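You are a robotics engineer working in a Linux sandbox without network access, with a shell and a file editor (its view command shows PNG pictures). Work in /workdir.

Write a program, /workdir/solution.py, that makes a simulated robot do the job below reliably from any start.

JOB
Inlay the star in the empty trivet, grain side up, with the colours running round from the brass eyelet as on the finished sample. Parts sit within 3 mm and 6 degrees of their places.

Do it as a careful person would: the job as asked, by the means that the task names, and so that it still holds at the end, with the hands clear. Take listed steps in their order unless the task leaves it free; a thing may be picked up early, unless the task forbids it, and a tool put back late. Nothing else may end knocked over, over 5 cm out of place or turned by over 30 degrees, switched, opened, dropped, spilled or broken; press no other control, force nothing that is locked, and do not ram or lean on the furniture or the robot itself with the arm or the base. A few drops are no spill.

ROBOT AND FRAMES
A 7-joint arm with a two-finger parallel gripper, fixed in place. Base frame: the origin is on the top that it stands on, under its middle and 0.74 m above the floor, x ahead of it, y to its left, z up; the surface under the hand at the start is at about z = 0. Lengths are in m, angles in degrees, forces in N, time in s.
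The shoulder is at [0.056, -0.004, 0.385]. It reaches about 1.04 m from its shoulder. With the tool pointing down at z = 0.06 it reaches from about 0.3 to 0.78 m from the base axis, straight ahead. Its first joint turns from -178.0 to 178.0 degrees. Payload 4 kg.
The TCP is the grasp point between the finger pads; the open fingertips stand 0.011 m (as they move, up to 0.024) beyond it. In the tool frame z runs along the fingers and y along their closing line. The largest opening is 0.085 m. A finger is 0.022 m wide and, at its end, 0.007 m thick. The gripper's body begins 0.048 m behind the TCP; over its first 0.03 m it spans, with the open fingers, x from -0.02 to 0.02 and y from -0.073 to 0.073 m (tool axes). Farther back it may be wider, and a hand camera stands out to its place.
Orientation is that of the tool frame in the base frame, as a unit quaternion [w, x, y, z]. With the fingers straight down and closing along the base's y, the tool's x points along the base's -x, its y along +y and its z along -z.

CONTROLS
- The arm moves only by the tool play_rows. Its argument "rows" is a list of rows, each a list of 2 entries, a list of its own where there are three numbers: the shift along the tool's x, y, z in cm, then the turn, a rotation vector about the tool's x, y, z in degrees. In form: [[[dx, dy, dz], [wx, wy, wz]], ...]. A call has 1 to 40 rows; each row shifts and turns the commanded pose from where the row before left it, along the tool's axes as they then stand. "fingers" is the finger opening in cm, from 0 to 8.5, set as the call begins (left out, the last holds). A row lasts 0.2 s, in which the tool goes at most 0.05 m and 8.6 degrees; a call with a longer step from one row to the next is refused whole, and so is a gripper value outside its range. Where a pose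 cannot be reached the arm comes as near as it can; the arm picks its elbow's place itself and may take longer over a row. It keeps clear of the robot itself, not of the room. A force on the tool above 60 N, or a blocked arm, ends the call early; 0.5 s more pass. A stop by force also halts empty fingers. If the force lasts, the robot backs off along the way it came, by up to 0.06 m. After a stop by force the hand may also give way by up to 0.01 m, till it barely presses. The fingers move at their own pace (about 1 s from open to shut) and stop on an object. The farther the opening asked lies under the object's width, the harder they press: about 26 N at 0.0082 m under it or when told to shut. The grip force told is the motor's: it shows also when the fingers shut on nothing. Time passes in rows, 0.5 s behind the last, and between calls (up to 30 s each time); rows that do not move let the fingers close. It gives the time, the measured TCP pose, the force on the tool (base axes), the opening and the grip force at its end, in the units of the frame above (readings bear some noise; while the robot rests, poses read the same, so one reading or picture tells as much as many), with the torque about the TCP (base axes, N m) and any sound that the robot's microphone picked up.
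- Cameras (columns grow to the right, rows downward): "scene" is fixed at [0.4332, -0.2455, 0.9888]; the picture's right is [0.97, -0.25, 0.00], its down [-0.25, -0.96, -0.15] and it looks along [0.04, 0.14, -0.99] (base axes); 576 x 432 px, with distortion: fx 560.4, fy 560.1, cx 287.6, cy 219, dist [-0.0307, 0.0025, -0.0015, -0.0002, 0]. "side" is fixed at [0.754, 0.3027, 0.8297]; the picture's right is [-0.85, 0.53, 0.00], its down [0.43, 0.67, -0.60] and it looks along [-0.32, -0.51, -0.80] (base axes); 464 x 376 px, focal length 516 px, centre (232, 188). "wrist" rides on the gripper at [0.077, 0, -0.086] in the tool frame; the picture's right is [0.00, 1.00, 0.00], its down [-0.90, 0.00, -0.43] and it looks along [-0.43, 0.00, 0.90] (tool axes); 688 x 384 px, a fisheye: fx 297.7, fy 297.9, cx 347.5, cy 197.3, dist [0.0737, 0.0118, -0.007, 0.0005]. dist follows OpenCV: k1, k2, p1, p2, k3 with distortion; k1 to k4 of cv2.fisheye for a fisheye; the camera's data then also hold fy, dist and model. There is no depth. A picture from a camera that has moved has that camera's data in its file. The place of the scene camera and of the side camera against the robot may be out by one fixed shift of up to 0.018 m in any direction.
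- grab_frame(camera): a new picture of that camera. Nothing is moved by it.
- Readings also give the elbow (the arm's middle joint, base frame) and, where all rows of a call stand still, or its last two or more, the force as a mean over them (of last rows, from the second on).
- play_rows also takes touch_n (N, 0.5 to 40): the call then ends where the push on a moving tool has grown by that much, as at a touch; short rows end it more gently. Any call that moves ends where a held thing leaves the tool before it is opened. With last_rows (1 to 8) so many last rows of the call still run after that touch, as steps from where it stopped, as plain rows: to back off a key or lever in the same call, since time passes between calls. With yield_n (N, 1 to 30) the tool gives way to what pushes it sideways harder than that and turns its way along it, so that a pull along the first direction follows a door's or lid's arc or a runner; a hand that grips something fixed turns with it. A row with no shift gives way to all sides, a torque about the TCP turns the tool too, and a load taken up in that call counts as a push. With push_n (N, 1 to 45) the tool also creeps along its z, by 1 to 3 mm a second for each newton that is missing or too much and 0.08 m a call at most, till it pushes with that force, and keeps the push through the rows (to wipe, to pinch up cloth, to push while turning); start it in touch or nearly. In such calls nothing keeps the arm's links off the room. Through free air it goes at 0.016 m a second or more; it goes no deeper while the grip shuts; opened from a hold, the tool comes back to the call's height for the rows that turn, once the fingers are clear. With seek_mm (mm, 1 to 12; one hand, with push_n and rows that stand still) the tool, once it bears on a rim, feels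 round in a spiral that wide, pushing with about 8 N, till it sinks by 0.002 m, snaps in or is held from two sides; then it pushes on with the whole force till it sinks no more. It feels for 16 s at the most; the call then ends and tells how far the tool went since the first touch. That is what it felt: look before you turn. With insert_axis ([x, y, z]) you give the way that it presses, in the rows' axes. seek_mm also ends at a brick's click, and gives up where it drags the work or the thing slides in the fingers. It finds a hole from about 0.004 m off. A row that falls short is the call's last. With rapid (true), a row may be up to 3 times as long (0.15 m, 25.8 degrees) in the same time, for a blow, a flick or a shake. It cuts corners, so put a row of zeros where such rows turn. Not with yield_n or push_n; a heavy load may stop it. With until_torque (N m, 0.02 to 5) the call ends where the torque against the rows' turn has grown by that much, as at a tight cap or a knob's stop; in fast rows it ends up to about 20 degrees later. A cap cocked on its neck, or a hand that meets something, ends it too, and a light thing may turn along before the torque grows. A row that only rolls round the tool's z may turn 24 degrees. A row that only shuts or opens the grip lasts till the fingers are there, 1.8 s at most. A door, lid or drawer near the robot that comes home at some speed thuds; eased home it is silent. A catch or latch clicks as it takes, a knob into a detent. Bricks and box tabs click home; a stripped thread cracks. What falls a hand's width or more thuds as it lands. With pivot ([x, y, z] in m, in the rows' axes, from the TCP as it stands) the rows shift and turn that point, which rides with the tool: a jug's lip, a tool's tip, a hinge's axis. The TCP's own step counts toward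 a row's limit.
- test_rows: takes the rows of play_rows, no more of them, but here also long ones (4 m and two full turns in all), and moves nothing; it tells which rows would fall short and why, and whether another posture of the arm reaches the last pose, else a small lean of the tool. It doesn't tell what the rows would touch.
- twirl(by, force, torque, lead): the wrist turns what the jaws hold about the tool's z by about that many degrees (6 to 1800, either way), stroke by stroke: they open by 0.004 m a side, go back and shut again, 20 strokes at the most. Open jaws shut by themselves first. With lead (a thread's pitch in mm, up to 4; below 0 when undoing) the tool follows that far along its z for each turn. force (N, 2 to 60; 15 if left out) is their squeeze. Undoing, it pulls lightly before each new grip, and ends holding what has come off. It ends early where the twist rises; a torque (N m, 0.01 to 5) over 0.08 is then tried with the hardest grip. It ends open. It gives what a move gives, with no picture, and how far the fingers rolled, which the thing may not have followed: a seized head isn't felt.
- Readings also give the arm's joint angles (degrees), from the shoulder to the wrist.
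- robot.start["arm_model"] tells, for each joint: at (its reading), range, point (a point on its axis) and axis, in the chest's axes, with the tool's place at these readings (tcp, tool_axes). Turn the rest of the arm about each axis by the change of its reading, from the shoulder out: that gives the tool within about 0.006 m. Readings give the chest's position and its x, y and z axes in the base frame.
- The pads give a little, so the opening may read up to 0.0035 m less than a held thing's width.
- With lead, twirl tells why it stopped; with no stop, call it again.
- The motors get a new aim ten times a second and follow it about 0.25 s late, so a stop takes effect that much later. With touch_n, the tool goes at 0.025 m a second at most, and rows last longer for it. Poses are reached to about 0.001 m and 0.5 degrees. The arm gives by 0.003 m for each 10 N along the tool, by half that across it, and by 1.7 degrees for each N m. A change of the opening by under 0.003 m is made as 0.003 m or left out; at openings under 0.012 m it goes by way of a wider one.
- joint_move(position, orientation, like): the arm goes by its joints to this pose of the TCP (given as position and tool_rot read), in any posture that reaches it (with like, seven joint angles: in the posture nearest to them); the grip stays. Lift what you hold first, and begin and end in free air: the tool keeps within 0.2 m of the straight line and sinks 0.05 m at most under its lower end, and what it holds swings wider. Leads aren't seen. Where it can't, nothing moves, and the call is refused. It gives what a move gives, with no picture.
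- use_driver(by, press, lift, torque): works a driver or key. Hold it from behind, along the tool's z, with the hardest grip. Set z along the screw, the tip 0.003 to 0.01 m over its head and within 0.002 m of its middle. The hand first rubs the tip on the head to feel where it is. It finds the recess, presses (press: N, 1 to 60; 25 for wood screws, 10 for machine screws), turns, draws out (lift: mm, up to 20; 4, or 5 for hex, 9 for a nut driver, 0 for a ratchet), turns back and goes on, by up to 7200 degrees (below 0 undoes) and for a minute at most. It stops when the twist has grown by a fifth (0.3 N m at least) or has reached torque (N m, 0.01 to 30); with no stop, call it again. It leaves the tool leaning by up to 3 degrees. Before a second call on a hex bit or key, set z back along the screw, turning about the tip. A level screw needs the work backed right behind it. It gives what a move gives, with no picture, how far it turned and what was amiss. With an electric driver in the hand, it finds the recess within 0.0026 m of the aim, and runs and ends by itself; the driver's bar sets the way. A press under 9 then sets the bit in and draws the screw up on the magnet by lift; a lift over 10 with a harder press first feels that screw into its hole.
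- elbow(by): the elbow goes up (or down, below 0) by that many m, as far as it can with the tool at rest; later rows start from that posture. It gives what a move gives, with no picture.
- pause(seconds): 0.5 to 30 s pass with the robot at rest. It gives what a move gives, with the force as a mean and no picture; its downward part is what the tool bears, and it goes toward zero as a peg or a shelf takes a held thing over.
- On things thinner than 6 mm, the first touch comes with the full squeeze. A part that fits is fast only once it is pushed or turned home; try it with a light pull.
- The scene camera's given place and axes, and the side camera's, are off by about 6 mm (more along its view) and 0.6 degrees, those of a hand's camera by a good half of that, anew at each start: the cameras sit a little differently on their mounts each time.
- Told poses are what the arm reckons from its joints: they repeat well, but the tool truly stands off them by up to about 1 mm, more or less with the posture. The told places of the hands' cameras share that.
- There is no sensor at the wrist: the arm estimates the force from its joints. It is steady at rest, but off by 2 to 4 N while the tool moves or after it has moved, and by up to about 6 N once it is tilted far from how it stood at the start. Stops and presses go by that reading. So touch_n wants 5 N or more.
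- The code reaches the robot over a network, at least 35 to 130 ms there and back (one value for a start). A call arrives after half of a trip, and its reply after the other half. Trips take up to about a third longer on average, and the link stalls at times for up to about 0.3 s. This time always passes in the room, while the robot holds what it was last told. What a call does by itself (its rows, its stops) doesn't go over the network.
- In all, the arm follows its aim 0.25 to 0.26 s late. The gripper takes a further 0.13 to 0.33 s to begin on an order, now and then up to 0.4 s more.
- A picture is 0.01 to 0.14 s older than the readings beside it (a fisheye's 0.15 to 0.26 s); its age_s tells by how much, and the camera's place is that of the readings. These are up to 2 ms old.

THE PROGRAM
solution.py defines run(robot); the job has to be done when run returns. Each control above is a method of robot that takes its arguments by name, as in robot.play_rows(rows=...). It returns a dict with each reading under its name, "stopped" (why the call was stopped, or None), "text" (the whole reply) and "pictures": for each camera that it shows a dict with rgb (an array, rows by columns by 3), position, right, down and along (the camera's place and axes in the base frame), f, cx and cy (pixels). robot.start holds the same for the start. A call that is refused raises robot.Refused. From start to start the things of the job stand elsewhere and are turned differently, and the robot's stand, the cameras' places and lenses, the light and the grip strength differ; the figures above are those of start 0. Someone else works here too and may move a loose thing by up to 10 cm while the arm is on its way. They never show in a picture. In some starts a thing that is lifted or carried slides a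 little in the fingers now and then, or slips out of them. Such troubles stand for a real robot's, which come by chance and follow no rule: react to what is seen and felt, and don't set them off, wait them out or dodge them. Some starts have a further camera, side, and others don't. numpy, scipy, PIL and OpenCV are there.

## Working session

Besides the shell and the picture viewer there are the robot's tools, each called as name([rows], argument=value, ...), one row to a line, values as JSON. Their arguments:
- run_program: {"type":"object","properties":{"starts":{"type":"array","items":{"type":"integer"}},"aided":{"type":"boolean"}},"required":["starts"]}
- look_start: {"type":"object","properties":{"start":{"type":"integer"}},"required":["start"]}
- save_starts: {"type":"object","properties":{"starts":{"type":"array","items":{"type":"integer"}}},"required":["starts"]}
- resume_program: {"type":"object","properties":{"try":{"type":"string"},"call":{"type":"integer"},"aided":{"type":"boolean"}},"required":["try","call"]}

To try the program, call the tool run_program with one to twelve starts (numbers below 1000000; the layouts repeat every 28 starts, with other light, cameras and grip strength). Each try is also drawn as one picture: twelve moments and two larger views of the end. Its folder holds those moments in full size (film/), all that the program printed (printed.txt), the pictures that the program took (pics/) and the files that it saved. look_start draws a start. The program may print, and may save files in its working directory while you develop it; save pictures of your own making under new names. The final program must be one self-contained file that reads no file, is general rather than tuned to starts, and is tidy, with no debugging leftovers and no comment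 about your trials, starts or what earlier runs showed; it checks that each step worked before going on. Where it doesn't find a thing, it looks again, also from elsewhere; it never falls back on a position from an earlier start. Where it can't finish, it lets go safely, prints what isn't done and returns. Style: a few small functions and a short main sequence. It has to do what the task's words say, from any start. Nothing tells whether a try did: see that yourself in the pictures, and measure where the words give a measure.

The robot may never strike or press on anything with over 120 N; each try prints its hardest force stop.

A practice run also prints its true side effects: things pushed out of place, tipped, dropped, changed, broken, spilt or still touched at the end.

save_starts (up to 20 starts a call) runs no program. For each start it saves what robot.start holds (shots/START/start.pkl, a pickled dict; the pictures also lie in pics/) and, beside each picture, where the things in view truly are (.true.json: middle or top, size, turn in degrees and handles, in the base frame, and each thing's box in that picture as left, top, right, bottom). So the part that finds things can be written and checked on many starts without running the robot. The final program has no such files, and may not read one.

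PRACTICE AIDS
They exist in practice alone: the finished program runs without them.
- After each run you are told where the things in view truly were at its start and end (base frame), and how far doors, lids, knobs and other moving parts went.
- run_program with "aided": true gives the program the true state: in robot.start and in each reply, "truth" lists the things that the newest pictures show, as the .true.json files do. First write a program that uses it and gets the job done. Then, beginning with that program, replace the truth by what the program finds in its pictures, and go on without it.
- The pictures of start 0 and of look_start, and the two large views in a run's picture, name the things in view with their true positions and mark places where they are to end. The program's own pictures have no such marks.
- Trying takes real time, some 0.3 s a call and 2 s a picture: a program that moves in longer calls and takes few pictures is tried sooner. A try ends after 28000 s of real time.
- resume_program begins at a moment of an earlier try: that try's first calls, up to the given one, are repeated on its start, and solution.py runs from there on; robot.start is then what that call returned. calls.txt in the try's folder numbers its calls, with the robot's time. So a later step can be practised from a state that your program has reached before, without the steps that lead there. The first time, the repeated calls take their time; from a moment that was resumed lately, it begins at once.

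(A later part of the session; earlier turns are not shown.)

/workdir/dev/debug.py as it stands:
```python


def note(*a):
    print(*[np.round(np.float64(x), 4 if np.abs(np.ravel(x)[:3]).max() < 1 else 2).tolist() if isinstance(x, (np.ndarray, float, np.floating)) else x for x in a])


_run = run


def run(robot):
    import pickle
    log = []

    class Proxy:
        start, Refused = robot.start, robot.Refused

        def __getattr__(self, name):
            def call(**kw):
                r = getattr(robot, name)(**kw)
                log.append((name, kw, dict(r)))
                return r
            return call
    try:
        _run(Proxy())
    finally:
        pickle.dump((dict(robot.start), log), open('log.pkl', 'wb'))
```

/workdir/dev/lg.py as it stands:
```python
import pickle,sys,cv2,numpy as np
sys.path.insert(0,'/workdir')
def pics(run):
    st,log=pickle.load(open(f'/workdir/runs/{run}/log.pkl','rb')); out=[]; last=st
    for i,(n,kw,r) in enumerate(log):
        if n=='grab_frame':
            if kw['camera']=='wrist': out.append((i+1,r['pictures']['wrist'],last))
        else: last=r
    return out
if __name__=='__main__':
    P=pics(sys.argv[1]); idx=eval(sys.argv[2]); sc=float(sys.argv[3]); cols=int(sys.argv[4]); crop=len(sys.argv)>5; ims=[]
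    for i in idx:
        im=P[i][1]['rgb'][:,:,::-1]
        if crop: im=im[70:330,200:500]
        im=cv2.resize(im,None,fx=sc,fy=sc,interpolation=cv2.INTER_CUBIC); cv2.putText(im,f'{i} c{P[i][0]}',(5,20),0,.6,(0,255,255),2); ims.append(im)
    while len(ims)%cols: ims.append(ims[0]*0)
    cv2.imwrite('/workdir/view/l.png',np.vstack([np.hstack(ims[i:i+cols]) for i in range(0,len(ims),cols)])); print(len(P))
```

```bash
cd /workdir; sed -n '/^GAP/,$p' runs/007_start0/printed.txt | sed 's/stopped in row \([0-9]*\): the force on the tool changed.*/touch \1/' | cut -c1-170 | head -105; python3 dev/lg.py 007_start0 "range(16,32)" 1.2 4 c
```

```text
GAP 0 0.0179 0.0 0.0175
   err [-0.19, -0.35, -2.13] F [-0.2, 0.9, -0.1]
   stopped: touch 9
   err [0.23, 0.13, 1.9] F [-0.2, 0.4, 4.3]
GAP 1.6 0.0181 0.016 0.0173
   err [-0.62, 0.58, -2.41] F [1.8, 0.4, 0.3]
   stopped: touch 9
   err [0.23, 0.03, 1.9] F [0.1, 1.0, 4.3]
GAP 2.0 0.0181 0.0201 0.0175
   err [-0.32, 0.68, -2.51] F [1.0, -0.9, 1.0]
   stopped: touch 10
   err [0.12, 0.12, 1.7] F [0.7, 1.6, 5.3]
GAP 3.2 0.0173 0.032 0.0174
   err [-0.7, -0.04, -2.35] F [0.0, 1.6, -1.6]
   stopped: touch 10
   err [0.22, 0.02, 1.9] F [-0.1, 1.7, 3.5]
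GAP 3.9 0.0167 0.0393 0.0175
   err [-0.39, -0.35, -2.33] F [0.6, -0.1, -0.6]
   stopped: touch 10
   err [0.22, 0.02, 1.9] F [-0.2, 1.5, 4.5]
GAP 4.6 0.0157 0.0461 0.0173
   err [0.51, 0.15, -2.33] F [0.5, 0.6, -1.2]
   stopped: touch 10
   err [0.02, 0.02, 1.9] F [0.3, 0.4, 4.5]
GAP 3.2 0.0172 0.032 0.0175
   err [-0.49, 0.05, -2.03] F [1.1, 1.3, -0.3]
   stopped: touch 9
   err [0.22, -0.08, 1.8] F [-0.2, 1.4, 5.1]
GAP 1.6 0.0184 0.0156 0.0172
   err [0.01, 0.25, -2.53] F [-0.1, 0.7, -0.7]
   stopped: touch 8
   err [0.22, -0.18, 2.0] F [-0.5, 0.5, 4.9]
finger 0.0182 0.0173
0.0243
pick blue [0.5385, -0.3561, 0.018, 24.0] yaw 226.5 lean 0
   err [-0.81, 0.04, -1.97] F [0.6, 0.5, -1.0]
   fit blue [536.97, -357.27, 19.08, 22.31, 0.0, 0.0] [9.0, 9.0, 9.0]
   err [0.4274, 0.4674, -0.3591] F [1.9, 0.5, 0.6]
   stopped: touch 11
   err [-0.16, 0.06, 2.0] F [0.2, 0.3, 3.5]
  top 0.0189
   err [0.02, 0.46, -2.0] F [1.0, 0.9, 0.7]
   fit blue [536.79, -357.1, 18.87, 22.36, 0.0, 0.0] [9.0, 9.0, 9.0]
   err [-0.5032, 0.0945, -0.2] F [1.1, 0.8, 0.1]
  gap 0.032 18.7 depth 0.0041
   err [1.07, 0.11, 0.27] F [1.3, 1.5, -1.1]
   fit blue [395.06, -162.98, 27.27, 158.8, 0.0, 0.0] [9.0, 6.0, 4.0]
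   fit blue [390.24, -163.05, 22.39, 157.46, 0.0, 0.0] [9.0, 9.0, 9.0]
  star [-0.1449, 0.1915, -0.3998, 0.0469] inhand [0.5475, -0.1201, -0.0] 1.21 error [-2.48, -0.78, -9.67, -1.16]
   err [0.0827, 0.3762, 0.4] F [0.7, -0.5, -0.6]
   fit blue [393.38, -163.66, 27.67, 157.87, 0.0, 0.0] [9.0, 5.0, 4.0]
   fit blue [387.44, -163.63, 21.71, 156.26, 0.0, 0.0] [9.0, 9.0, 9.0]
  star [-0.0234, -0.0304, -0.3467, 0.0359] inhand [1.26, 0.13, -0.0] 1.44 error [-0.67, -0.31, -10.02, -0.24]
   err [-0.4304, -0.3869, -0.3] F [0.9, -0.1, -0.2]
   fit blue [391.68, -164.23, 27.37, 157.33, 0.0, 0.0] [9.0, 5.0, 4.0]
   fit blue [386.85, -164.18, 22.5, 155.99, 0.0, 0.0] [9.0, 9.0, 9.0]
  star [-0.298, 0.1149, -0.3888, 0.0426] inhand [0.6608, 0.0082, -0.0] 1.14 error [0.75, 0.4, -9.76, 0.31]
   err [0.4475, 0.2984, -0.4] F [1.1, -0.9, 0.2]
   fit blue [392.55, -163.52, 26.97, 157.76, 0.0, 0.0] [9.0, 6.0, 5.0]
   fit blue [387.14, -163.48, 21.56, 156.2, 0.0, 0.0] [9.0, 9.0, 9.0]
  star [-0.1452, 0.022, -0.2604, 0.0339] inhand [0.3322, 0.0067, -0.0] 1.27 error [0.04, -0.4, -9.23, -0.14]
   err [-0.7362, 0.1973, 0.0289] F [1.4, 0.7, 0.6]
  down 0.0289
   err [0.2, -0.3, 0.0685] F [1.6, 0.1, -1.0]
   fit blue [393.27, -163.69, 19.86, 157.53, 0.0, 0.0] [9.0, 9.0, 9.0, 9.0]
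  LAID [-0.5, -0.3, 2.1, -0.25]
pick cream [0.5165, -0.0221, 0.018, 114.0] yaw 91.5 lean 0
   err [0.2861, 0.2428, -0.4743] F [1.2, 0.2, -0.7]
   fit cream [516.44, -23.84, 21.18, 112.97, 0.0, 0.0] [9.0, 9.0, 9.0]
   err [-0.0429, -0.657, 0.3464] F [0.9, 0.4, -0.8]
   stopped: touch 13
   err [0.13, -0.1, 1.9] F [0.5, 1.7, 4.3]
  top 0.0189
   err [-0.54, 0.24, -2.3] F [2.7, 0.6, -0.8]
   fit cream [516.74, -22.25, 18.88, 113.35, 0.0, 0.0] [9.0, 9.0, 9.0]
   err [-0.0398, -0.0509, 0.3] F [1.2, 1.1, -0.4]
  gap 0.032 19.8 depth 0.0036
   err [0.1591, 0.1479, -0.6208] F [1.0, 0.7, -0.3]
   fit cream [418.69, -220.53, 26.38, 246.37, 0.0, 0.0] [5.0, 7.0, 9.0]
   fit cream [415.83, -223.27, 22.32, 247.55, 0.0, 0.0] [9.0, 9.0, 9.0]
  star [-0.5064, -0.8262, -0.185, 0.1955] inhand [1.05, 0.3, -0.0] -1.22 error [-2.98, -1.57, -8.56, 1.41]
   err [0.0771, -0.2329, 0.0] F [1.3, 1.6, 0.3]
   fit cream [415.79, -221.94, 26.38, 247.68, 0.0, 0.0] [5.0, 7.0, 9.0]
   fit cream [413.14, -224.63, 22.55, 248.82, 0.0, 0.0] [8.0, 9.0, 9.0]
  star [-0.6101, -0.5993, -0.3751, 0.2194] inhand [1.33, 0.05, -0.0] -1.32 error [-0.16, 0.06, -8.75, 0.13]
   err [0.1641, 0.5401, -0.3456] F [3.1, 1.9, -0.3]
  down -0.3456
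   err [-0.1, -0.4, 0.3792] F [1.2, 1.2, -0.5]
   fit cream [417.28, -220.93, 20.19, 247.83, 0.0, 0.0] [9.0, 7.0, 9.0, 9.0]
  LAID [-1.41, 0.01, 2.28, 0.19]
pick blue [0.6285, -0.0421, 0.018, 108.0] yaw 130.5 lean 0
   err [-0.8139, 0.5428, 0.1257] F [0.7, 1.3, -0.6]
   fit blue [634.62, -46.43, 19.97, 113.34, 0.0, 0.0] [9.0, 9.0, 9.0, 9.0]
   err [-0.2183, -0.6734, 0.7519] F [1.9, 0.5, -0.4]
   stopped: touch 13
   err [0.09, 0.09, 1.9] F [-0.3, 1.0, 2.4]
  top 0.0189
   err [-0.79, -0.1, -2.0] F [1.3, 1.3, -0.9]
   fit blue [633.93, -45.86, 18.91, 113.07, 0.0, 0.0] [9.0, 9.0, 9.0]
   err [0.2011, 0.433, 0.2] F [1.2, 2.1, 0.1]
  gap 0.032 19.8 depth 0.0037
   err [0.3158, -0.0214, 0.3053] F [1.0, 0.9, -0.8]
   fit blue [476.57, -197.12, 27.31, -20.78, 0.0, 0.0] [9.0, 7.0, 5.0]
   fit blue [481.0, -197.02, 22.88, -22.01, 0.0, 0.0] [9.0, 8.0, 8.0]
  star [-0.5718, -0.3279, -0.1551, -0.0187] inhand [-0.6688, -0.0185, 0.0] 1.64 error [-0.15, 1.11, -9.46, -1.65]
32
```

View /workdir/view/l.png

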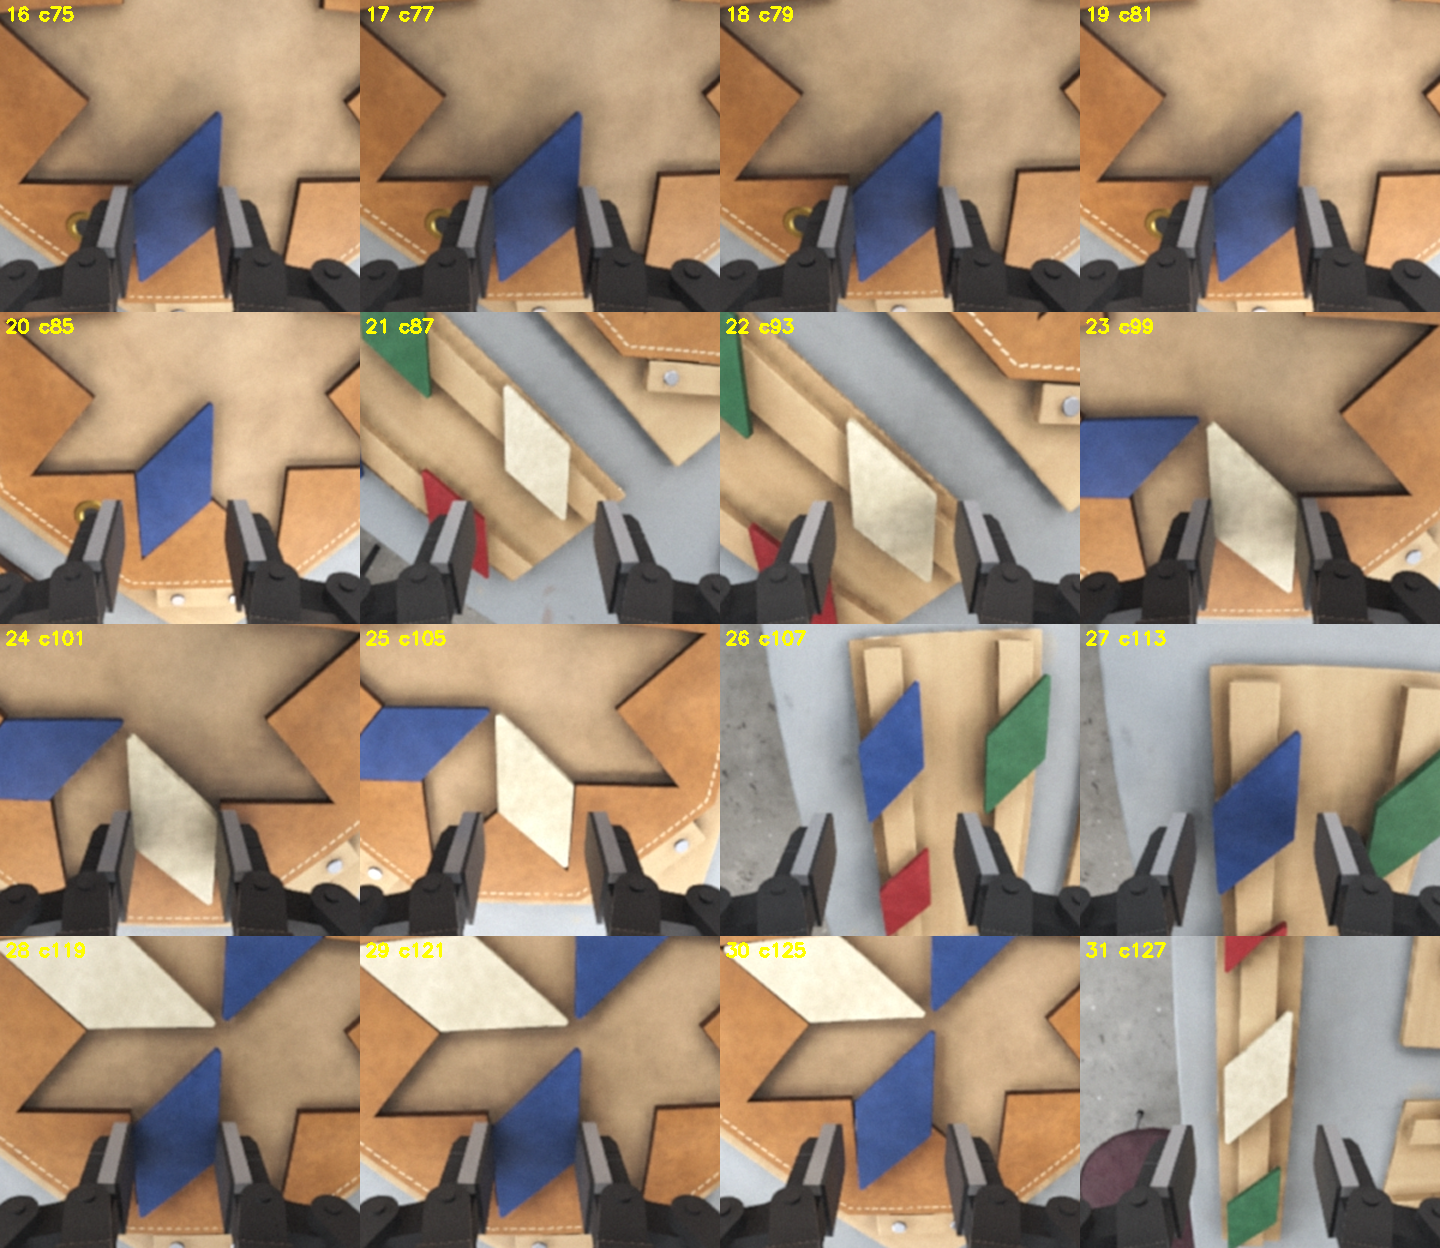

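```bash
cd /workdir && ls && ls dev runs && cat dev/build.sh && cat dev/vision.py
```

```text
dev
pics
runs
shots
solution.py
start0
view
dev:
act.py
an1.py
an2.py
an3.py
ba.py
base.py
build.sh
col.py
crop.py
debug.py
geo.py
lg.py
logm.py
mont.py
prof.py
stats.py
t_find.py
vision.py

runs:
003_start2
004_start0
005_start0
006_start0
007_start0
cd /workdir; cat dev/vision.py dev/act.py dev/debug.py > solution.py
"""Inlays the eight leather diamonds in the empty trivet, in the colour order of the sample."""
from collections import Counter, namedtuple

import cv2
import numpy as np
from scipy.ndimage import gaussian_filter1d, map_coordinates
from scipy.optimize import least_squares
from scipy.spatial.transform import Rotation

# Lengths are in m and angles in degrees. A pose is [x, y, z, turn, tilt about x, tilt about y]
# of the middle of a thing's top face.
THICKNESS = 0.006       # of a diamond, and the depth of the recess
WIDTH = 0.033           # of a diamond, between parallel sides
POINT_WIDTH = 0.034     # of a point of the recess
TRIVET_RADIUS = 0.112
EYELET_RADIUS = 0.079   # from the trivet's middle to the eyelet
TRIVET_TOP = 0.018
SAMPLE_TOP = 0.010
SIN, COS = np.sin(np.pi / 8), np.cos(np.pi / 8)

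COLOURS = ('red', 'green', 'blue', 'cream')
HUES = {'red': (0.86, -0.07), 'green': (-0.43, 0.24), 'blue': (-0.25, -0.45), 'cream': (0.02, 0.10),
        'leather': (0.31, 0.41), 'wood': (0.15, 0.22), 'grey': (-0.03, -0.03)}  # log R/G, log G/B
CONTRASTS = {'red': (1, -1, 0), 'green': (-1, 1, 0), 'blue': (-1, 0, 1), 'cream': (0, 0.5, 0.5),
             'leather': (1, 0, -1)}  # RGB weights under which a thing outshines what borders on it

Piece = namedtuple('Piece', 'colour pose score')


# ---------------------------------------------------------------- geometry

def heading(angle):
    """Level unit vectors at these angles."""
    a = np.radians(angle)
    return np.stack([np.cos(a), np.sin(a), np.zeros_like(a)], -1)


def wrap(angle, period=360):
    return (angle + period / 2) % period - period / 2


def flat_pose(position, turn):
    return np.r_[position, turn, 0.0, 0.0]


def axes_of(pose):
    return Rotation.from_euler('ZXY', pose[3:], degrees=True).as_matrix()


def placed(pose, points):
    return pose[:3] + points @ axes_of(pose).T


def apart(a, b):
    return np.linalg.norm(a[:2] - b[:2])


def slot_pose(trivet, slot, radius=POINT_WIDTH / 2 / SIN):
    """Where a diamond lies in the star; slots count anticlockwise from the eyelet."""
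    angle = 22.5 + 45 * slot
    return flat_pose(placed(trivet, radius * heading(angle)), trivet[3] + angle)


# Outlines run with their own leather on the left.
DIAMOND = heading(90.0 * np.arange(4)) * WIDTH / 2 / np.array([[SIN], [COS]] * 2)
STAR = heading(-22.5 * np.arange(16)) * POINT_WIDTH / np.array([[np.sqrt(0.5)], [SIN]] * 8)
OCTAGON = heading(22.5 + 45.0 * np.arange(8)) * TRIVET_RADIUS


def along_sides(outline, count=7):
    """Points on each side of an outline, with the side's direction and its normal off the leather."""
    sides = np.roll(outline, -1, 0) - outline
    points = outline[:, None] + sides[:, None] * np.linspace(0.16, 0.84, count)[:, None]
    tangents = np.repeat(sides / np.linalg.norm(sides, axis=1, keepdims=True), count, 0)
    return points.reshape(-1, 3), tangents, np.cross(tangents, [0, 0, 1])


# ---------------------------------------------------------------- pictures

def tone(rgb):
    """Log R/G, log G/B and log G."""
    r, g, b = np.moveaxis(np.log(np.maximum(rgb, 0).astype(np.float32) + 8), -1, 0)
    return np.stack([r - g, g - b, g], -1)


def hue_name(tones):
    gaps = np.linalg.norm(tones[..., None, :2] - np.array(list(HUES.values())), axis=-1)
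    return np.array(list(HUES))[gaps.argmin(-1)]


class View:
    """A picture with its camera; mount corrects the camera's place, grey its colour cast."""

    def __init__(self, picture, mount=np.zeros(6), grey=None):
        self.picture = picture
        self.rgb = picture['rgb']
        told = np.array([picture['right'], picture['down'], picture['along']])
        self.position = picture['position'] + mount[:3] @ told
        self.axes = Rotation.from_rotvec(mount[3:], degrees=True).as_matrix().T @ told
        self.grey = np.median(tone(self.rgb[self.rgb.max(-1) > 50]), 0) if grey is None else grey

    def pixels(self, points):
        camera = self.picture
        x, y, z = np.moveaxis((points - self.position) @ self.axes.T, -1, 0)
        k = camera.get('dist', np.zeros(5))
        if camera.get('model') == 'fisheye':
            radius = np.hypot(x, y) + 1e-12
            angle = np.arctan2(radius, z)
            scale = angle * np.polyval([*k[::-1], 1], np.minimum(angle, 1.5) ** 2) / radius
            x, y = x * scale, y * scale
        else:
            x, y = x / np.maximum(z, 1e-3), y / np.maximum(z, 1e-3)
            r2 = np.minimum(x * x + y * y, 1)
            scale = np.polyval([k[4], k[1], k[0], 1], r2)
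            x, y = (x * scale + 2 * k[2] * x * y + k[3] * (r2 + 2 * x * x),
                    y * scale + 2 * k[3] * x * y + k[2] * (r2 + 2 * y * y))
        return np.stack([camera['f'] * x + camera['cx'], camera.get('fy', camera['f']) * y + camera['cy']], -1)

    def colours(self, points):
        """RGB at these points; black outside the picture."""
        u, v = np.moveaxis(self.pixels(points), -1, 0)
        return np.stack([map_coordinates(self.rgb[..., c], [v, u], np.float32, order=1) for c in range(3)], -1)

    def tones(self, points):
        return tone(self.colours(points)) - self.grey


# ---------------------------------------------------------------- finding things

CELL = 0.002


def grid(centre, half):
    """A level square of points round a centre, rows along y."""
    steps = np.arange(-round(half / CELL), round(half / CELL) + 1) * CELL
    x, y = np.meshgrid(steps, steps)
    return centre[:3] + np.stack([x, y, np.zeros_like(x)], -1)


def drawn(outline, turn, half):
    """The outline, turned and filled, on a grid."""
    middle = round(half / CELL)
    image = np.zeros((2 * middle + 1,) * 2, np.uint8)
    corners = placed(flat_pose([0, 0, 0], turn), outline)[:, :2] / CELL + middle
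    cv2.fillPoly(image, [np.int32(np.round(corners * 16))], 1, shift=4)
    return image.astype(np.float32)


def find_edges(view, samples, pose, hue, reach):
    """Where the leather ends across each sample point: its pixel, the normal there, and if it is seen."""
    points, tangents, normals = samples
    across = np.linspace(-1.6 * reach, 1.6 * reach, 49)
    strips = (points[:, None, None] + normals[:, None, None] * across[:, None, None]
              + tangents[:, None, None] * np.linspace(-0.002, 0.002, 7)[:, None])
    profiles = view.colours(placed(pose, strips)).mean(2)
    signal = profiles @ CONTRASTS[hue]
    fall = -gaussian_filter1d(signal, 2.5, order=1, mode='nearest')
    peak = fall[:, 8:-8].argmax(1) + 8
    rows = np.arange(len(peak))
    before, top, after = (fall[rows, peak + i] for i in (-1, 0, 1))
    shift = np.clip((after - before) / np.maximum(4 * top - 2 * (before + after), 1e-6), -1, 1)
    found = points + normals * np.interp(peak + shift, np.arange(49), across)[:, None]
    seen = ((hue_name(tone(profiles[:, :7].mean(1)) - view.grey) == hue) & (profiles.max(2).min(1) > 5)
            & (signal[rows, peak - 8] - signal[rows, peak + 8] > 10) & (top >= np.maximum(before, after)))
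    pixels = view.pixels(placed(pose, found))
    ahead = view.pixels(placed(pose, found + 0.001 * tangents)) - pixels
    return pixels, ahead[:, ::-1] * [1, -1] / (np.linalg.norm(ahead, axis=1, keepdims=True) + 1e-9), seen


def misfit(view, samples, pose, edges):
    """Distances in pixels between an outline and the edges found for it."""
    pixels, normals, seen = edges
    return ((view.pixels(placed(pose, samples[0])) - pixels) * normals).sum(1) * seen


def fit(view, samples, pose, hue, leeway, reaches):
    """Fits an outline to a picture; leeway is how far each part of the pose is expected to be off.

    Gives the pose and which sample points agree with it."""
    leeway, change = np.array(leeway), np.zeros(6)
    for reach in reaches:
        edges = find_edges(view, samples, pose + leeway * change, hue, reach)
        change = least_squares(
            lambda c: np.r_[misfit(view, samples, pose + leeway * c, edges), 0.2 * c],
            change, loss='soft_l1' if reach > 0.003 else 'cauchy', f_scale=0.4).x
    pose = pose + leeway * change
    return pose, edges[2] & (np.abs(misfit(view, samples, pose, edges)) < 0.8)


def find_stars(view, centre, half):
    """Rough poses, up to an eighth of a turn, of the empty trivet and of the sample."""
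    points = grid(np.r_[centre[:2], TRIVET_TOP], half)
    names = hue_name(cv2.blur(view.tones(points), (3, 3)))
    leather = np.float32(names == 'leather')
    fillings = {'trivet': np.float32(names == 'wood'), 'sample': np.float32(np.isin(names, COLOURS[:3]))}
    best = {}
    for turn in range(0, 45, 5):
        star, rim = drawn(STAR, turn, 0.13), drawn(OCTAGON, turn, 0.13)
        frame = cv2.filter2D(leather, -1, (rim - star) / (rim - star).sum() - star / star.sum()
                             - 0.5 * (1 - rim) / (1 - rim).sum(), borderType=cv2.BORDER_CONSTANT)
        for name, filling in fillings.items():
            score = np.minimum(frame, 1.5 * cv2.filter2D(filling, -1, star / star.sum()))
            at = np.unravel_index(score.argmax(), score.shape)
            if score[at] > best.get(name, (0.4,))[0]:
                best[name] = score[at], flat_pose(points[at], turn)
    return {name: pose for name, (_, pose) in best.items()}


def fit_star(view, pose, reaches=(0.004, 0.002), samples=along_sides(STAR)):
    pose, agree = fit(view, samples, pose, 'leather', [0.005, 0.005, 0.005, 3, 0, 0], reaches)
    return pose if agree.sum() >= 25 else None


def turned_to_eyelet(view, pose):
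    """The star's pose with its x axis pointing at the eyelet, or None where no eyelet shows."""
    ring = heading(22.5 * np.arange(16))
    places = EYELET_RADIUS * heading(45.0 * np.arange(8))[:, None]
    hole = view.tones(placed(pose, places + 0.002 * ring))[..., 2].mean(1)
    around = view.tones(placed(pose, places + 0.012 * ring))
    darkness = (np.median(around[..., 2], 1) - hole) * ((hue_name(around) == 'leather').mean(1) > 0.7)
    second, first = np.sort(darkness)[-2:]
    if first < 0.2 or first < 2 * second:
        return None
    return pose + [0, 0, 0, 45 * darkness.argmax(), 0, 0]


def colour_at(view, pose):
    """The name of the hue that fills a diamond's outline, or None where it is mixed."""
    points = np.concatenate([along_sides(DIAMOND * scale, 4)[0] for scale in (0.25, 0.5, 0.7)])
    name, count = Counter(hue_name(view.tones(placed(pose, points)))).most_common(1)[0]
    return str(name) if count > 0.65 * len(points) else None


def read_star(view, pose):
    return tuple(colour_at(view, slot_pose(pose, slot)) for slot in range(8))


def side_kernels(turn):
    """For each side of a diamond, a filter that compares a band inside it with a band outside."""
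    x = grid(np.zeros(3), 0.05) @ axes_of(flat_pose([0, 0, 0], turn))
    for point, tangent, normal in zip(*(a[1::3] for a in along_sides(DIAMOND, 3))):
        out = (x - point) @ normal
        band = (np.abs((x - point) @ tangent - 0.4 * out * np.sign(point @ tangent)) < 0.016) * (np.abs(out) < 0.007)
        inside, outside = band * (out < -0.001), band * (out > 0.001)
        yield np.float32(inside / inside.sum() - outside / outside.sum())


def find_diamonds(view, centre, half):
    """All diamonds that show in a square round the centre, the clearest first."""
    points = grid(centre, half)
    tones = view.tones(points)
    likeness = -np.linalg.norm(tones[..., None, :2] - np.float32([HUES[c] for c in COLOURS]), axis=-1)
    likeness[..., 3] = np.maximum(likeness[..., 3], -0.2) + 0.7 * np.maximum(tones[..., 2], -0.2)
    turns = range(0, 180, 6)
    scores = np.array([np.min([cv2.filter2D(likeness, -1, k) for k in side_kernels(turn)], 0) for turn in turns])
    best = scores.max(0)
    peaks = np.argwhere((best > 0.12) & (best == cv2.dilate(best, np.ones((15, 15), np.uint8))))
    pieces = [Piece(COLOURS[c], flat_pose(points[i, j], turns[scores[:, i, j, c].argmax()]), best[i, j, c])
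              for i, j, c in peaks]
    return sorted((p for p in pieces if colour_at(view, p.pose) == p.colour), key=lambda p: -p.score)
```

```bash
cd /workdir && cat dev/act.py && cat dev/debug.py && cat dev/lg.py
```

```text
def fit_diamond(view, piece_colour, pose, leeway, reaches=(0.004, 0.002), sunk=False):
    """The pose of a diamond's top, or None; sides whose wall faces the camera are left out."""
    samples = along_sides(DIAMOND, 9)
    to_camera = (view.position - placed(pose, samples[0])) @ axes_of(pose)
    clean = np.repeat((((to_camera * samples[2]).sum(1) / to_camera[:, 2]).reshape(4, -1).mean(1) < 0.22) | sunk, 9)
    pose, agree = fit(view, [a[clean] for a in samples], pose, piece_colour, leeway, reaches)
    note('   fit', piece_colour, pose * [1000, 1000, 1000, 1, 1, 1], agree.reshape(-1, 9).sum(1))
    sides = (agree.reshape(-1, 9).sum(1) >= 3).sum()
    return pose if sides >= 3 and colour_at(view, pose) == piece_colour else None


# ---------------------------------------------------------------- the arm

CLEAR_Z = 0.33          # fingertips above everything on the table
SURVEY_Z = 0.25
CARRY_Z = 0.040
GRIP_DEPTH = 0.003      # how far the fingertips reach down a diamond's sides
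OPEN, SHUT, LOOSE = 4.6, 2.5, 3.9   # finger openings in cm
PAD_HALF = 0.011
STILL = [[0, 0, 0], [0, 0, 0]]


BIAS=[1,0,1.5,0,2,0,2.5,0]; BIASDIR=[67.5,0,-67.5,0,67.5,0,67.5,0]
class Trouble(Exception):
    """A step did not work."""


def tool_axes(yaw, lean):
    """Fingers down with the camera behind them as seen along yaw; lean swings them to the camera's side."""
    return Rotation.from_euler('ZY', [yaw, 180 + lean], degrees=True).as_matrix()


class Arm:
    """Moves the fingertips: x and y of their middle, z of their lowest corner."""

    def __init__(self, robot):
        self.robot = robot
        self.finger = 0.0234    # from the TCP to the fingertips, opened to a diamond's width
        self.mount, self.grey = np.zeros(6), None
        model = robot.start['arm_model']
        joints = np.array(model['point']) + robot.start['chest position']
        self.shoulder = np.r_[joints[0, :2], joints[1, 2]]
        self.span = np.linalg.norm(joints[[3, 5]] - joints[[1, 3]], axis=1).sum() - 0.02
        self.hand = np.linalg.norm(np.subtract(model['tcp'], model['point'][5])) + self.finger
        self.reading = robot.start
        self.yaw = self.bearing(robot.start['position']) + 180 + robot.start['joint angles'][6]
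        self.take_measured_pose()

    def bearing(self, point):
        return np.degrees(np.arctan2(point[1] - self.shoulder[1], point[0] - self.shoulder[0]))

    def take_measured_pose(self):
        w, x, y, z = self.reading['tool_rot']
        self.tcp, self.axes = np.array(self.reading['position']), Rotation.from_quat([x, y, z, w]).as_matrix()
        self.yaw += wrap(np.degrees(np.arctan2(-self.axes[0, 1], self.axes[1, 1])) - self.yaw)
        self.lean = np.degrees(np.arcsin(self.axes[2, 0]))

    def tcp_to_tip(self, axes):
        return self.finger * axes[:, 2] - [0, 0, PAD_HALF * abs(axes[2, 0])]

    @property
    def tip(self):
        return self.tcp + self.tcp_to_tip(self.axes)

    def move(self, tip, yaw=None, lean=None, step=0.03, settle=False, **options):
        """Goes there in a straight line; tells whether the move ran to its end."""
        start = np.r_[self.tip, self.yaw, self.lean]
        way = np.r_[tip[:3], self.yaw if yaw is None else yaw, self.lean if lean is None else lean] - start
        count = int(max(np.linalg.norm(way[:3]) / step, np.linalg.norm(way[3:]) / 8)) + 1
        rows = []
        for state in start + way * np.linspace(0, 1, count + 1)[1:, None]:
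            axes = tool_axes(*state[3:])
            tcp = state[:3] - self.tcp_to_tip(axes)
            rows.append([((tcp - self.tcp) @ self.axes * 100).tolist(),
                         Rotation.from_matrix(self.axes.T @ axes).as_rotvec(degrees=True).tolist()])
            self.tcp, self.axes, (self.yaw, self.lean) = tcp, axes, state[3:]
        rows += [STILL] * 4 * settle
        for first in range(0, len(rows), 40):
            self.reading = self.robot.play_rows(rows=rows[first:first + 40], **options)
            if self.reading['stopped']:
                note('   stopped:', self.reading['stopped'])
                self.reading = self.robot.pause(seconds=0.5)
                self.yaw = start[3] + way[3] / 2
                self.take_measured_pose()
                return False
        if settle:
            note('   err', (self.reading['position'] - self.tcp) * 1000, 'F', self.reading['ft_force'])
            self.tcp = np.array(self.reading['position'])
        return True

    def to_height(self, z, **options):
        return self.move(np.r_[self.tip[:2], z], **options)

    def fingers(self, opening):
        self.reading = self.robot.play_rows(rows=[STILL] * 2, fingers=opening)

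    def holding(self):
        return self.reading['finger_gap'] > WIDTH - 0.004

    def look(self):
        return View(self.robot.grab_frame(camera='wrist')['pictures']['wrist'], self.mount, self.grey)

    def lean_to_reach(self, point, yaw):
        """The least lean with which the fingertips reach the point, or None."""
        for lean in range(0, 21):
            if np.linalg.norm(point[:3] - self.hand * tool_axes(yaw, lean)[:, 2] - self.shoulder) < self.span:
                return lean
        return None

    def within_range(self, yaw, point):
        """That yaw, in the full turn that the last joint covers at this point."""
        return self.bearing(point) + (yaw - self.bearing(point)) % 360

    def feel_height(self, spot, yaw=None, gap=1.6):
        """The height of what lies under the fingertips, or None."""
        self.move(spot[:3] + [0, 0, 0.007], yaw, step=0.015, settle=True, fingers=gap)
        if self.to_height(spot[2] - 0.005, step=0.001, touch_n=6):
            return None
        self.to_height(self.tip[2] - 0.002, settle=True)
        return self.tip[2]


# ---------------------------------------------------------------- looking round

def fixed_views(robot):
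    return [View(robot.grab_frame(camera=name)['pictures'][name])
            for name in robot.start['pictures'] if name != 'wrist']


def locate_trivet(arm):
    """The trivet's rough place."""
    ahead = np.array([0.45, 0.0])
    for bearing in (None, -25, 25, 0):
        if bearing is None:
            views = [View(picture) for picture in arm.robot.start['pictures'].values()]
        else:
            arm.move(0.5 * heading(bearing) + [0, 0, CLEAR_Z], bearing + 90, settle=True)
            views = [arm.look()] + fixed_views(arm.robot)
        for view in views:
            pose = find_stars(view, ahead, 0.65).get('trivet')
            if pose is not None and fit_star(view, pose, (0.006, 0.004)) is not None:
                return pose
    raise Trouble('the empty trivet was not found')


def views_from_above(arm, place, height, count):
    """Wrist pictures from over a place, with the hand turned through half a turn."""
    yaws = arm.bearing(place) + np.linspace(90, 270, count)
    views = []
    for yaw in yaws[::1 if arm.yaw < yaws.mean() else -1]:
        arm.move(np.r_[place[:2], height], yaw, 0, settle=True, fingers=8.5)
        views.append(arm.look())
    return views


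def calibrate(arm, views, rough):
    """Finds the wrist camera's true place on the hand from views of the trivet; gives the trivet's pose."""
    samples = along_sides(STAR)
    sightings = []
    for view in views:
        pose = find_stars(view, rough, 0.16).get('trivet')
        pose = None if pose is None else fit_star(view, pose, (0.006, 0.003, 0.002))
        pose = None if pose is None else turned_to_eyelet(view, pose)
        note('  sighting', pose)
        if pose is not None:
            sightings.append((view.picture, pose))
    turns = [pose[3] for _, pose in sightings]
    if len(sightings) < 3 or np.abs(wrap(np.subtract(turns, turns[0]))).max() > 5:
        raise Trouble('the trivet and its eyelet were not seen clearly')
    edges = [find_edges(View(picture, grey=arm.grey), samples, pose, 'leather', 0.002) for picture, pose in sightings]
    first = flat_pose([*sightings[-1][1][:2], TRIVET_TOP], turns[-1])
    mount_leeway, pose_leeway = np.repeat([0.004, 0.3], 3), np.array([0.02, 0.02, 0, 3, 0, 0])

    def residuals(change):
        return np.concatenate([3 * change] + [
            misfit(View(picture, mount_leeway * change[:6], arm.grey), samples, first + pose_leeway * change[6:], found)
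            for (picture, _), found in zip(sightings, edges)])

    result = least_squares(residuals, np.zeros(12), loss='soft_l1')
    arm.mount = mount_leeway * result.x[:6]
    note('mount', arm.mount[:3] * 1000, arm.mount[3:], 'res', np.median(abs(result.fun)), 'grey', arm.grey)
    return first + pose_leeway * result.x[6:]


def measure_fingers(arm, trivet):
    """Touches the trivet's rim to learn how far the fingertips reach."""
    spot = placed(trivet, 0.075 * heading(180.0))
    arm.move(np.r_[spot[:2], CARRY_Z], arm.within_range(trivet[3] + 180, spot))
    for gap in (0, 1.6, 2.0, 3.2, 3.9, 4.6, 3.2, 1.6):
        note('GAP', gap, arm.feel_height(spot, gap=gap), arm.reading['finger_gap'], fit_star(arm.look(), trivet)[2])
    height = arm.feel_height(spot)
    rim = fit_star(arm.look(), trivet)
    arm.to_height(CARRY_Z)
    if height is None or rim is None or abs(height - rim[2]) > 0.003:
        raise Trouble('the trivet was not felt where it was seen')
    note('finger', height, rim[2])
    arm.finger += height - rim[2]
    note(arm.finger)


def survey(views, trivet):
    """The sample's colour order (or None) and the diamonds outside the sample."""
    readings, samples, pieces = Counter(), [], []
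    for view in views:
        pose = find_stars(view, trivet, 0.55).get('sample')
        if pose is not None and apart(pose, trivet) > 0.1:
            samples.append(pose)
            pose = fit_star(view, np.r_[pose[:2], SAMPLE_TOP, pose[3:]], (0.006, 0.004))
            pose = None if pose is None else turned_to_eyelet(view, pose)
            if pose is not None:
                readings[read_star(view, pose)] += 1
    for view in views:
        for piece in find_diamonds(view, trivet[:3], 0.48):
            known = any(p.colour == piece.colour and apart(p.pose, piece.pose) < 0.03 for p in pieces)
            if not known and all(apart(piece.pose, pose) > 0.09 for pose in samples):
                pieces.append(piece)
    note('readings', readings)
    for p in pieces: note('  ', p.colour, p.pose[:4], p.score)
    orders = [order for order, votes in readings.most_common() if votes >= 2 and set(order) <= set(COLOURS)]
    return (orders[0] if orders else None), pieces


# ---------------------------------------------------------------- handling the diamonds

def choose_grip(arm, pose, slot, middle):
    """The hand's yaw and lean on a diamond, and its yaw against the diamond's long axis."""
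    options = []
    for skew in (-22.5, 22.5):
        for half_turn in (0, 180):
            yaw = arm.within_range(pose[3] + skew + half_turn, pose)
            lean = arm.lean_to_reach(pose[:3] + [0, 0, 0.05], yaw)
            if lean is not None:
                cramped = sum(max(0, 40 - abs(wrap(y - arm.bearing(p)))) for y, p in ((yaw, pose), (slot[3] + skew, slot)))
                outward = heading(yaw)[:2] @ (middle[:2] - pose[:2])
                turning = abs(yaw - arm.within_range(slot[3] + skew, slot))
                options.append((10 * lean + cramped + 400 * max(outward, 0) + turning / 10, yaw, lean, skew))
    if not options:
        raise Trouble('a diamond lies out of reach')
    return min(options)[1:]


def pick(arm, piece, slot, middle):
    """Takes a diamond by the upper half of two parallel sides; gives its pose against the fingertips."""
    pose = piece.pose
    yaw, lean, skew = choose_grip(arm, pose, slot, middle)
    note('pick', piece.colour, pose[:4], 'yaw', yaw, 'lean', lean)
    arm.move(pose[:3] + [0, 0, 0.055], yaw, lean, settle=True, fingers=OPEN)
    view = arm.look()
    near = [p for p in find_diamonds(view, pose[:3], 0.09) if p.colour == piece.colour and apart(p.pose, pose) < 0.04]
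    pose = fit_diamond(view, piece.colour, near[0].pose, [0.004, 0.004, 0.004, 4, 0, 0], (0.005, 0.003, 0.002)) if near else None
    if pose is None:
        raise Trouble('the diamond is not there')
    yaw += wrap(pose[3] + skew - yaw, 180)
    shift = -0.0003 * lean * heading(yaw)
    top = arm.feel_height(pose, yaw)
    note('  top', top)
    pose[2] = top
    arm.move(pose[:3] + shift + [0, 0, 0.006], settle=True, fingers=OPEN)
    pose = fit_diamond(arm.look(), piece.colour, pose, [0.003, 0.003, 0, 3, 0, 0])
    if pose is None:
        raise Trouble('the diamond is no longer there')
    arm.move(pose[:3] + shift - [0, 0, GRIP_DEPTH + 0.0009 + 0.0001 * lean], step=0.005, settle=True)
    arm.fingers(SHUT)
    note('  gap', arm.reading['finger_gap'], arm.reading['finger_force'], 'depth', pose[2] - arm.tip[2])
    if not arm.holding():
        raise Trouble('the fingers missed the diamond')
    offset = (pose[:3] - arm.tip) @ tool_axes(arm.yaw, 0) * [1, 0, 1]
    arm.to_height(CARRY_Z, step=0.01)
    return offset, skew


def insert(arm, colour, trivet, number, offset, skew):
    slot = slot_pose(trivet, number)
    yaw = arm.within_range(slot[3] + skew, slot)
    arm.move(np.r_[slot[:2], CARRY_Z], yaw)
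    held = flat_pose(arm.tip + tool_axes(yaw, 0) @ offset, yaw - skew)
    arm.move(arm.tip + slot[:3] + [0, 0, THICKNESS + 0.003] - held[:3], step=0.01, settle=True)
    for attempt in range(5):
        view = arm.look()
        star = fit_star(view, trivet)
        expected = flat_pose(arm.tip + tool_axes(arm.yaw, 0) @ offset, arm.yaw - skew)
        held = fit_diamond(view, colour, expected, [0.003, 0.001, 0, 2, 0, 0])
        if held is None or star is None or not arm.holding():
            raise Trouble('the diamond slipped')
        fit_diamond(view, colour, expected, [0.003, 0.001, 0.002, 2, 0, 0])
        error = slot_pose(star, number) - held
        error[3] = wrap(error[3], 180)
        error[:3] += BIAS[number] * heading(slot[3] + BIASDIR[number]) / 1000
        note('  star', (star - trivet)[:4] * [1000, 1000, 1000, 1], 'inhand', (held - expected)[:3] @ tool_axes(arm.yaw, 0) * 1000, (held - expected)[3], 'error', error[:4] * [1000, 1000, 1000, 1])
        if np.linalg.norm(error[:2]) < 0.0005 and abs(error[3]) < 0.6:
            break
        arm.move(arm.tip + np.r_[error[:2], 0], arm.yaw + error[3], settle=True)
    target = star[2] + 0.0006 - 0.0009
    arm.move(np.r_[arm.tip[:2] + error[:2], target], step=0.002, settle=True)
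    note('  down', (arm.tip[2] - target) * 1000)
    arm.fingers(LOOSE)
    arm.to_height(CARRY_Z, step=0.01, settle=True)
    view = arm.look()
    star = fit_star(view, trivet)
    slot = slot_pose(star, number)
    laid = fit_diamond(view, colour, slot, [0.002, 0.002, 0.002, 2, 0, 0], sunk=True)
    note('  LAID', None if laid is None else (np.r_[(laid - slot)[:3] @ axes_of(slot) * 1000, (laid - slot)[3]]))


def run(robot):
    arm = Arm(robot)
    arm.to_height(max(CLEAR_Z, arm.tip[2]))
    rough = locate_trivet(arm)
    arm.move(np.r_[rough[:2], CLEAR_Z])
    high = views_from_above(arm, rough, SURVEY_Z, 2)
    arm.grey = high[0].grey
    trivet = calibrate(arm, high + views_from_above(arm, rough, 0.07, 3), rough)
    note('trivet', trivet)
    order, pieces = survey([View(v.picture, arm.mount, arm.grey) for v in high] + fixed_views(robot), trivet)
    measure_fingers(arm, trivet)
    pieces = [p for p in pieces if p.score > 0.16]
    middle = np.mean([p.pose[:2] for p in pieces], 0)
    for number, colour in [(k,order[k]) for k in (0,2,4,6,5,7,1,3)]:
        piece = max((p for p in pieces if p.colour == colour), key=lambda p: p.score)
        pieces = [p for p in pieces if p is not piece]
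        try:
            insert(arm, colour, trivet, number, *pick(arm, piece, slot_pose(trivet, number), middle))
        except Trouble as trouble:
            note('TROUBLE', trouble)
            arm.fingers(OPEN)
            arm.to_height(0.08)
    views_from_above(arm, trivet, 0.1, 1)


def note(*a):
    print(*[np.round(np.float64(x), 4 if np.abs(np.ravel(x)[:3]).max() < 1 else 2).tolist() if isinstance(x, (np.ndarray, float, np.floating)) else x for x in a])


_run = run


def run(robot):
    import pickle
    log = []

    class Proxy:
        start, Refused = robot.start, robot.Refused

        def __getattr__(self, name):
            def call(**kw):
                r = getattr(robot, name)(**kw)
                log.append((name, kw, dict(r)))
                return r
            return call
    try:
        _run(Proxy())
    finally:
        pickle.dump((dict(robot.start), log), open('log.pkl', 'wb'))
import pickle,sys,cv2,numpy as np
sys.path.insert(0,'/workdir')
def pics(run):
    st,log=pickle.load(open(f'/workdir/runs/{run}/log.pkl','rb')); out=[]; last=st
    for i,(n,kw,r) in enumerate(log):
        if n=='grab_frame':
            if kw['camera']=='wrist': out.append((i+1,r['pictures']['wrist'],last))
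        else: last=r
    return out
if __name__=='__main__':
    P=pics(sys.argv[1]); idx=eval(sys.argv[2]); sc=float(sys.argv[3]); cols=int(sys.argv[4]); crop=len(sys.argv)>5; ims=[]
    for i in idx:
        im=P[i][1]['rgb'][:,:,::-1]
        if crop: im=im[70:330,200:500]
        im=cv2.resize(im,None,fx=sc,fy=sc,interpolation=cv2.INTER_CUBIC); cv2.putText(im,f'{i} c{P[i][0]}',(5,20),0,.6,(0,255,255),2); ims.append(im)
    while len(ims)%cols: ims.append(ims[0]*0)
    cv2.imwrite('/workdir/view/l.png',np.vstack([np.hstack(ims[i:i+cols]) for i in range(0,len(ims),cols)])); print(len(P))
```

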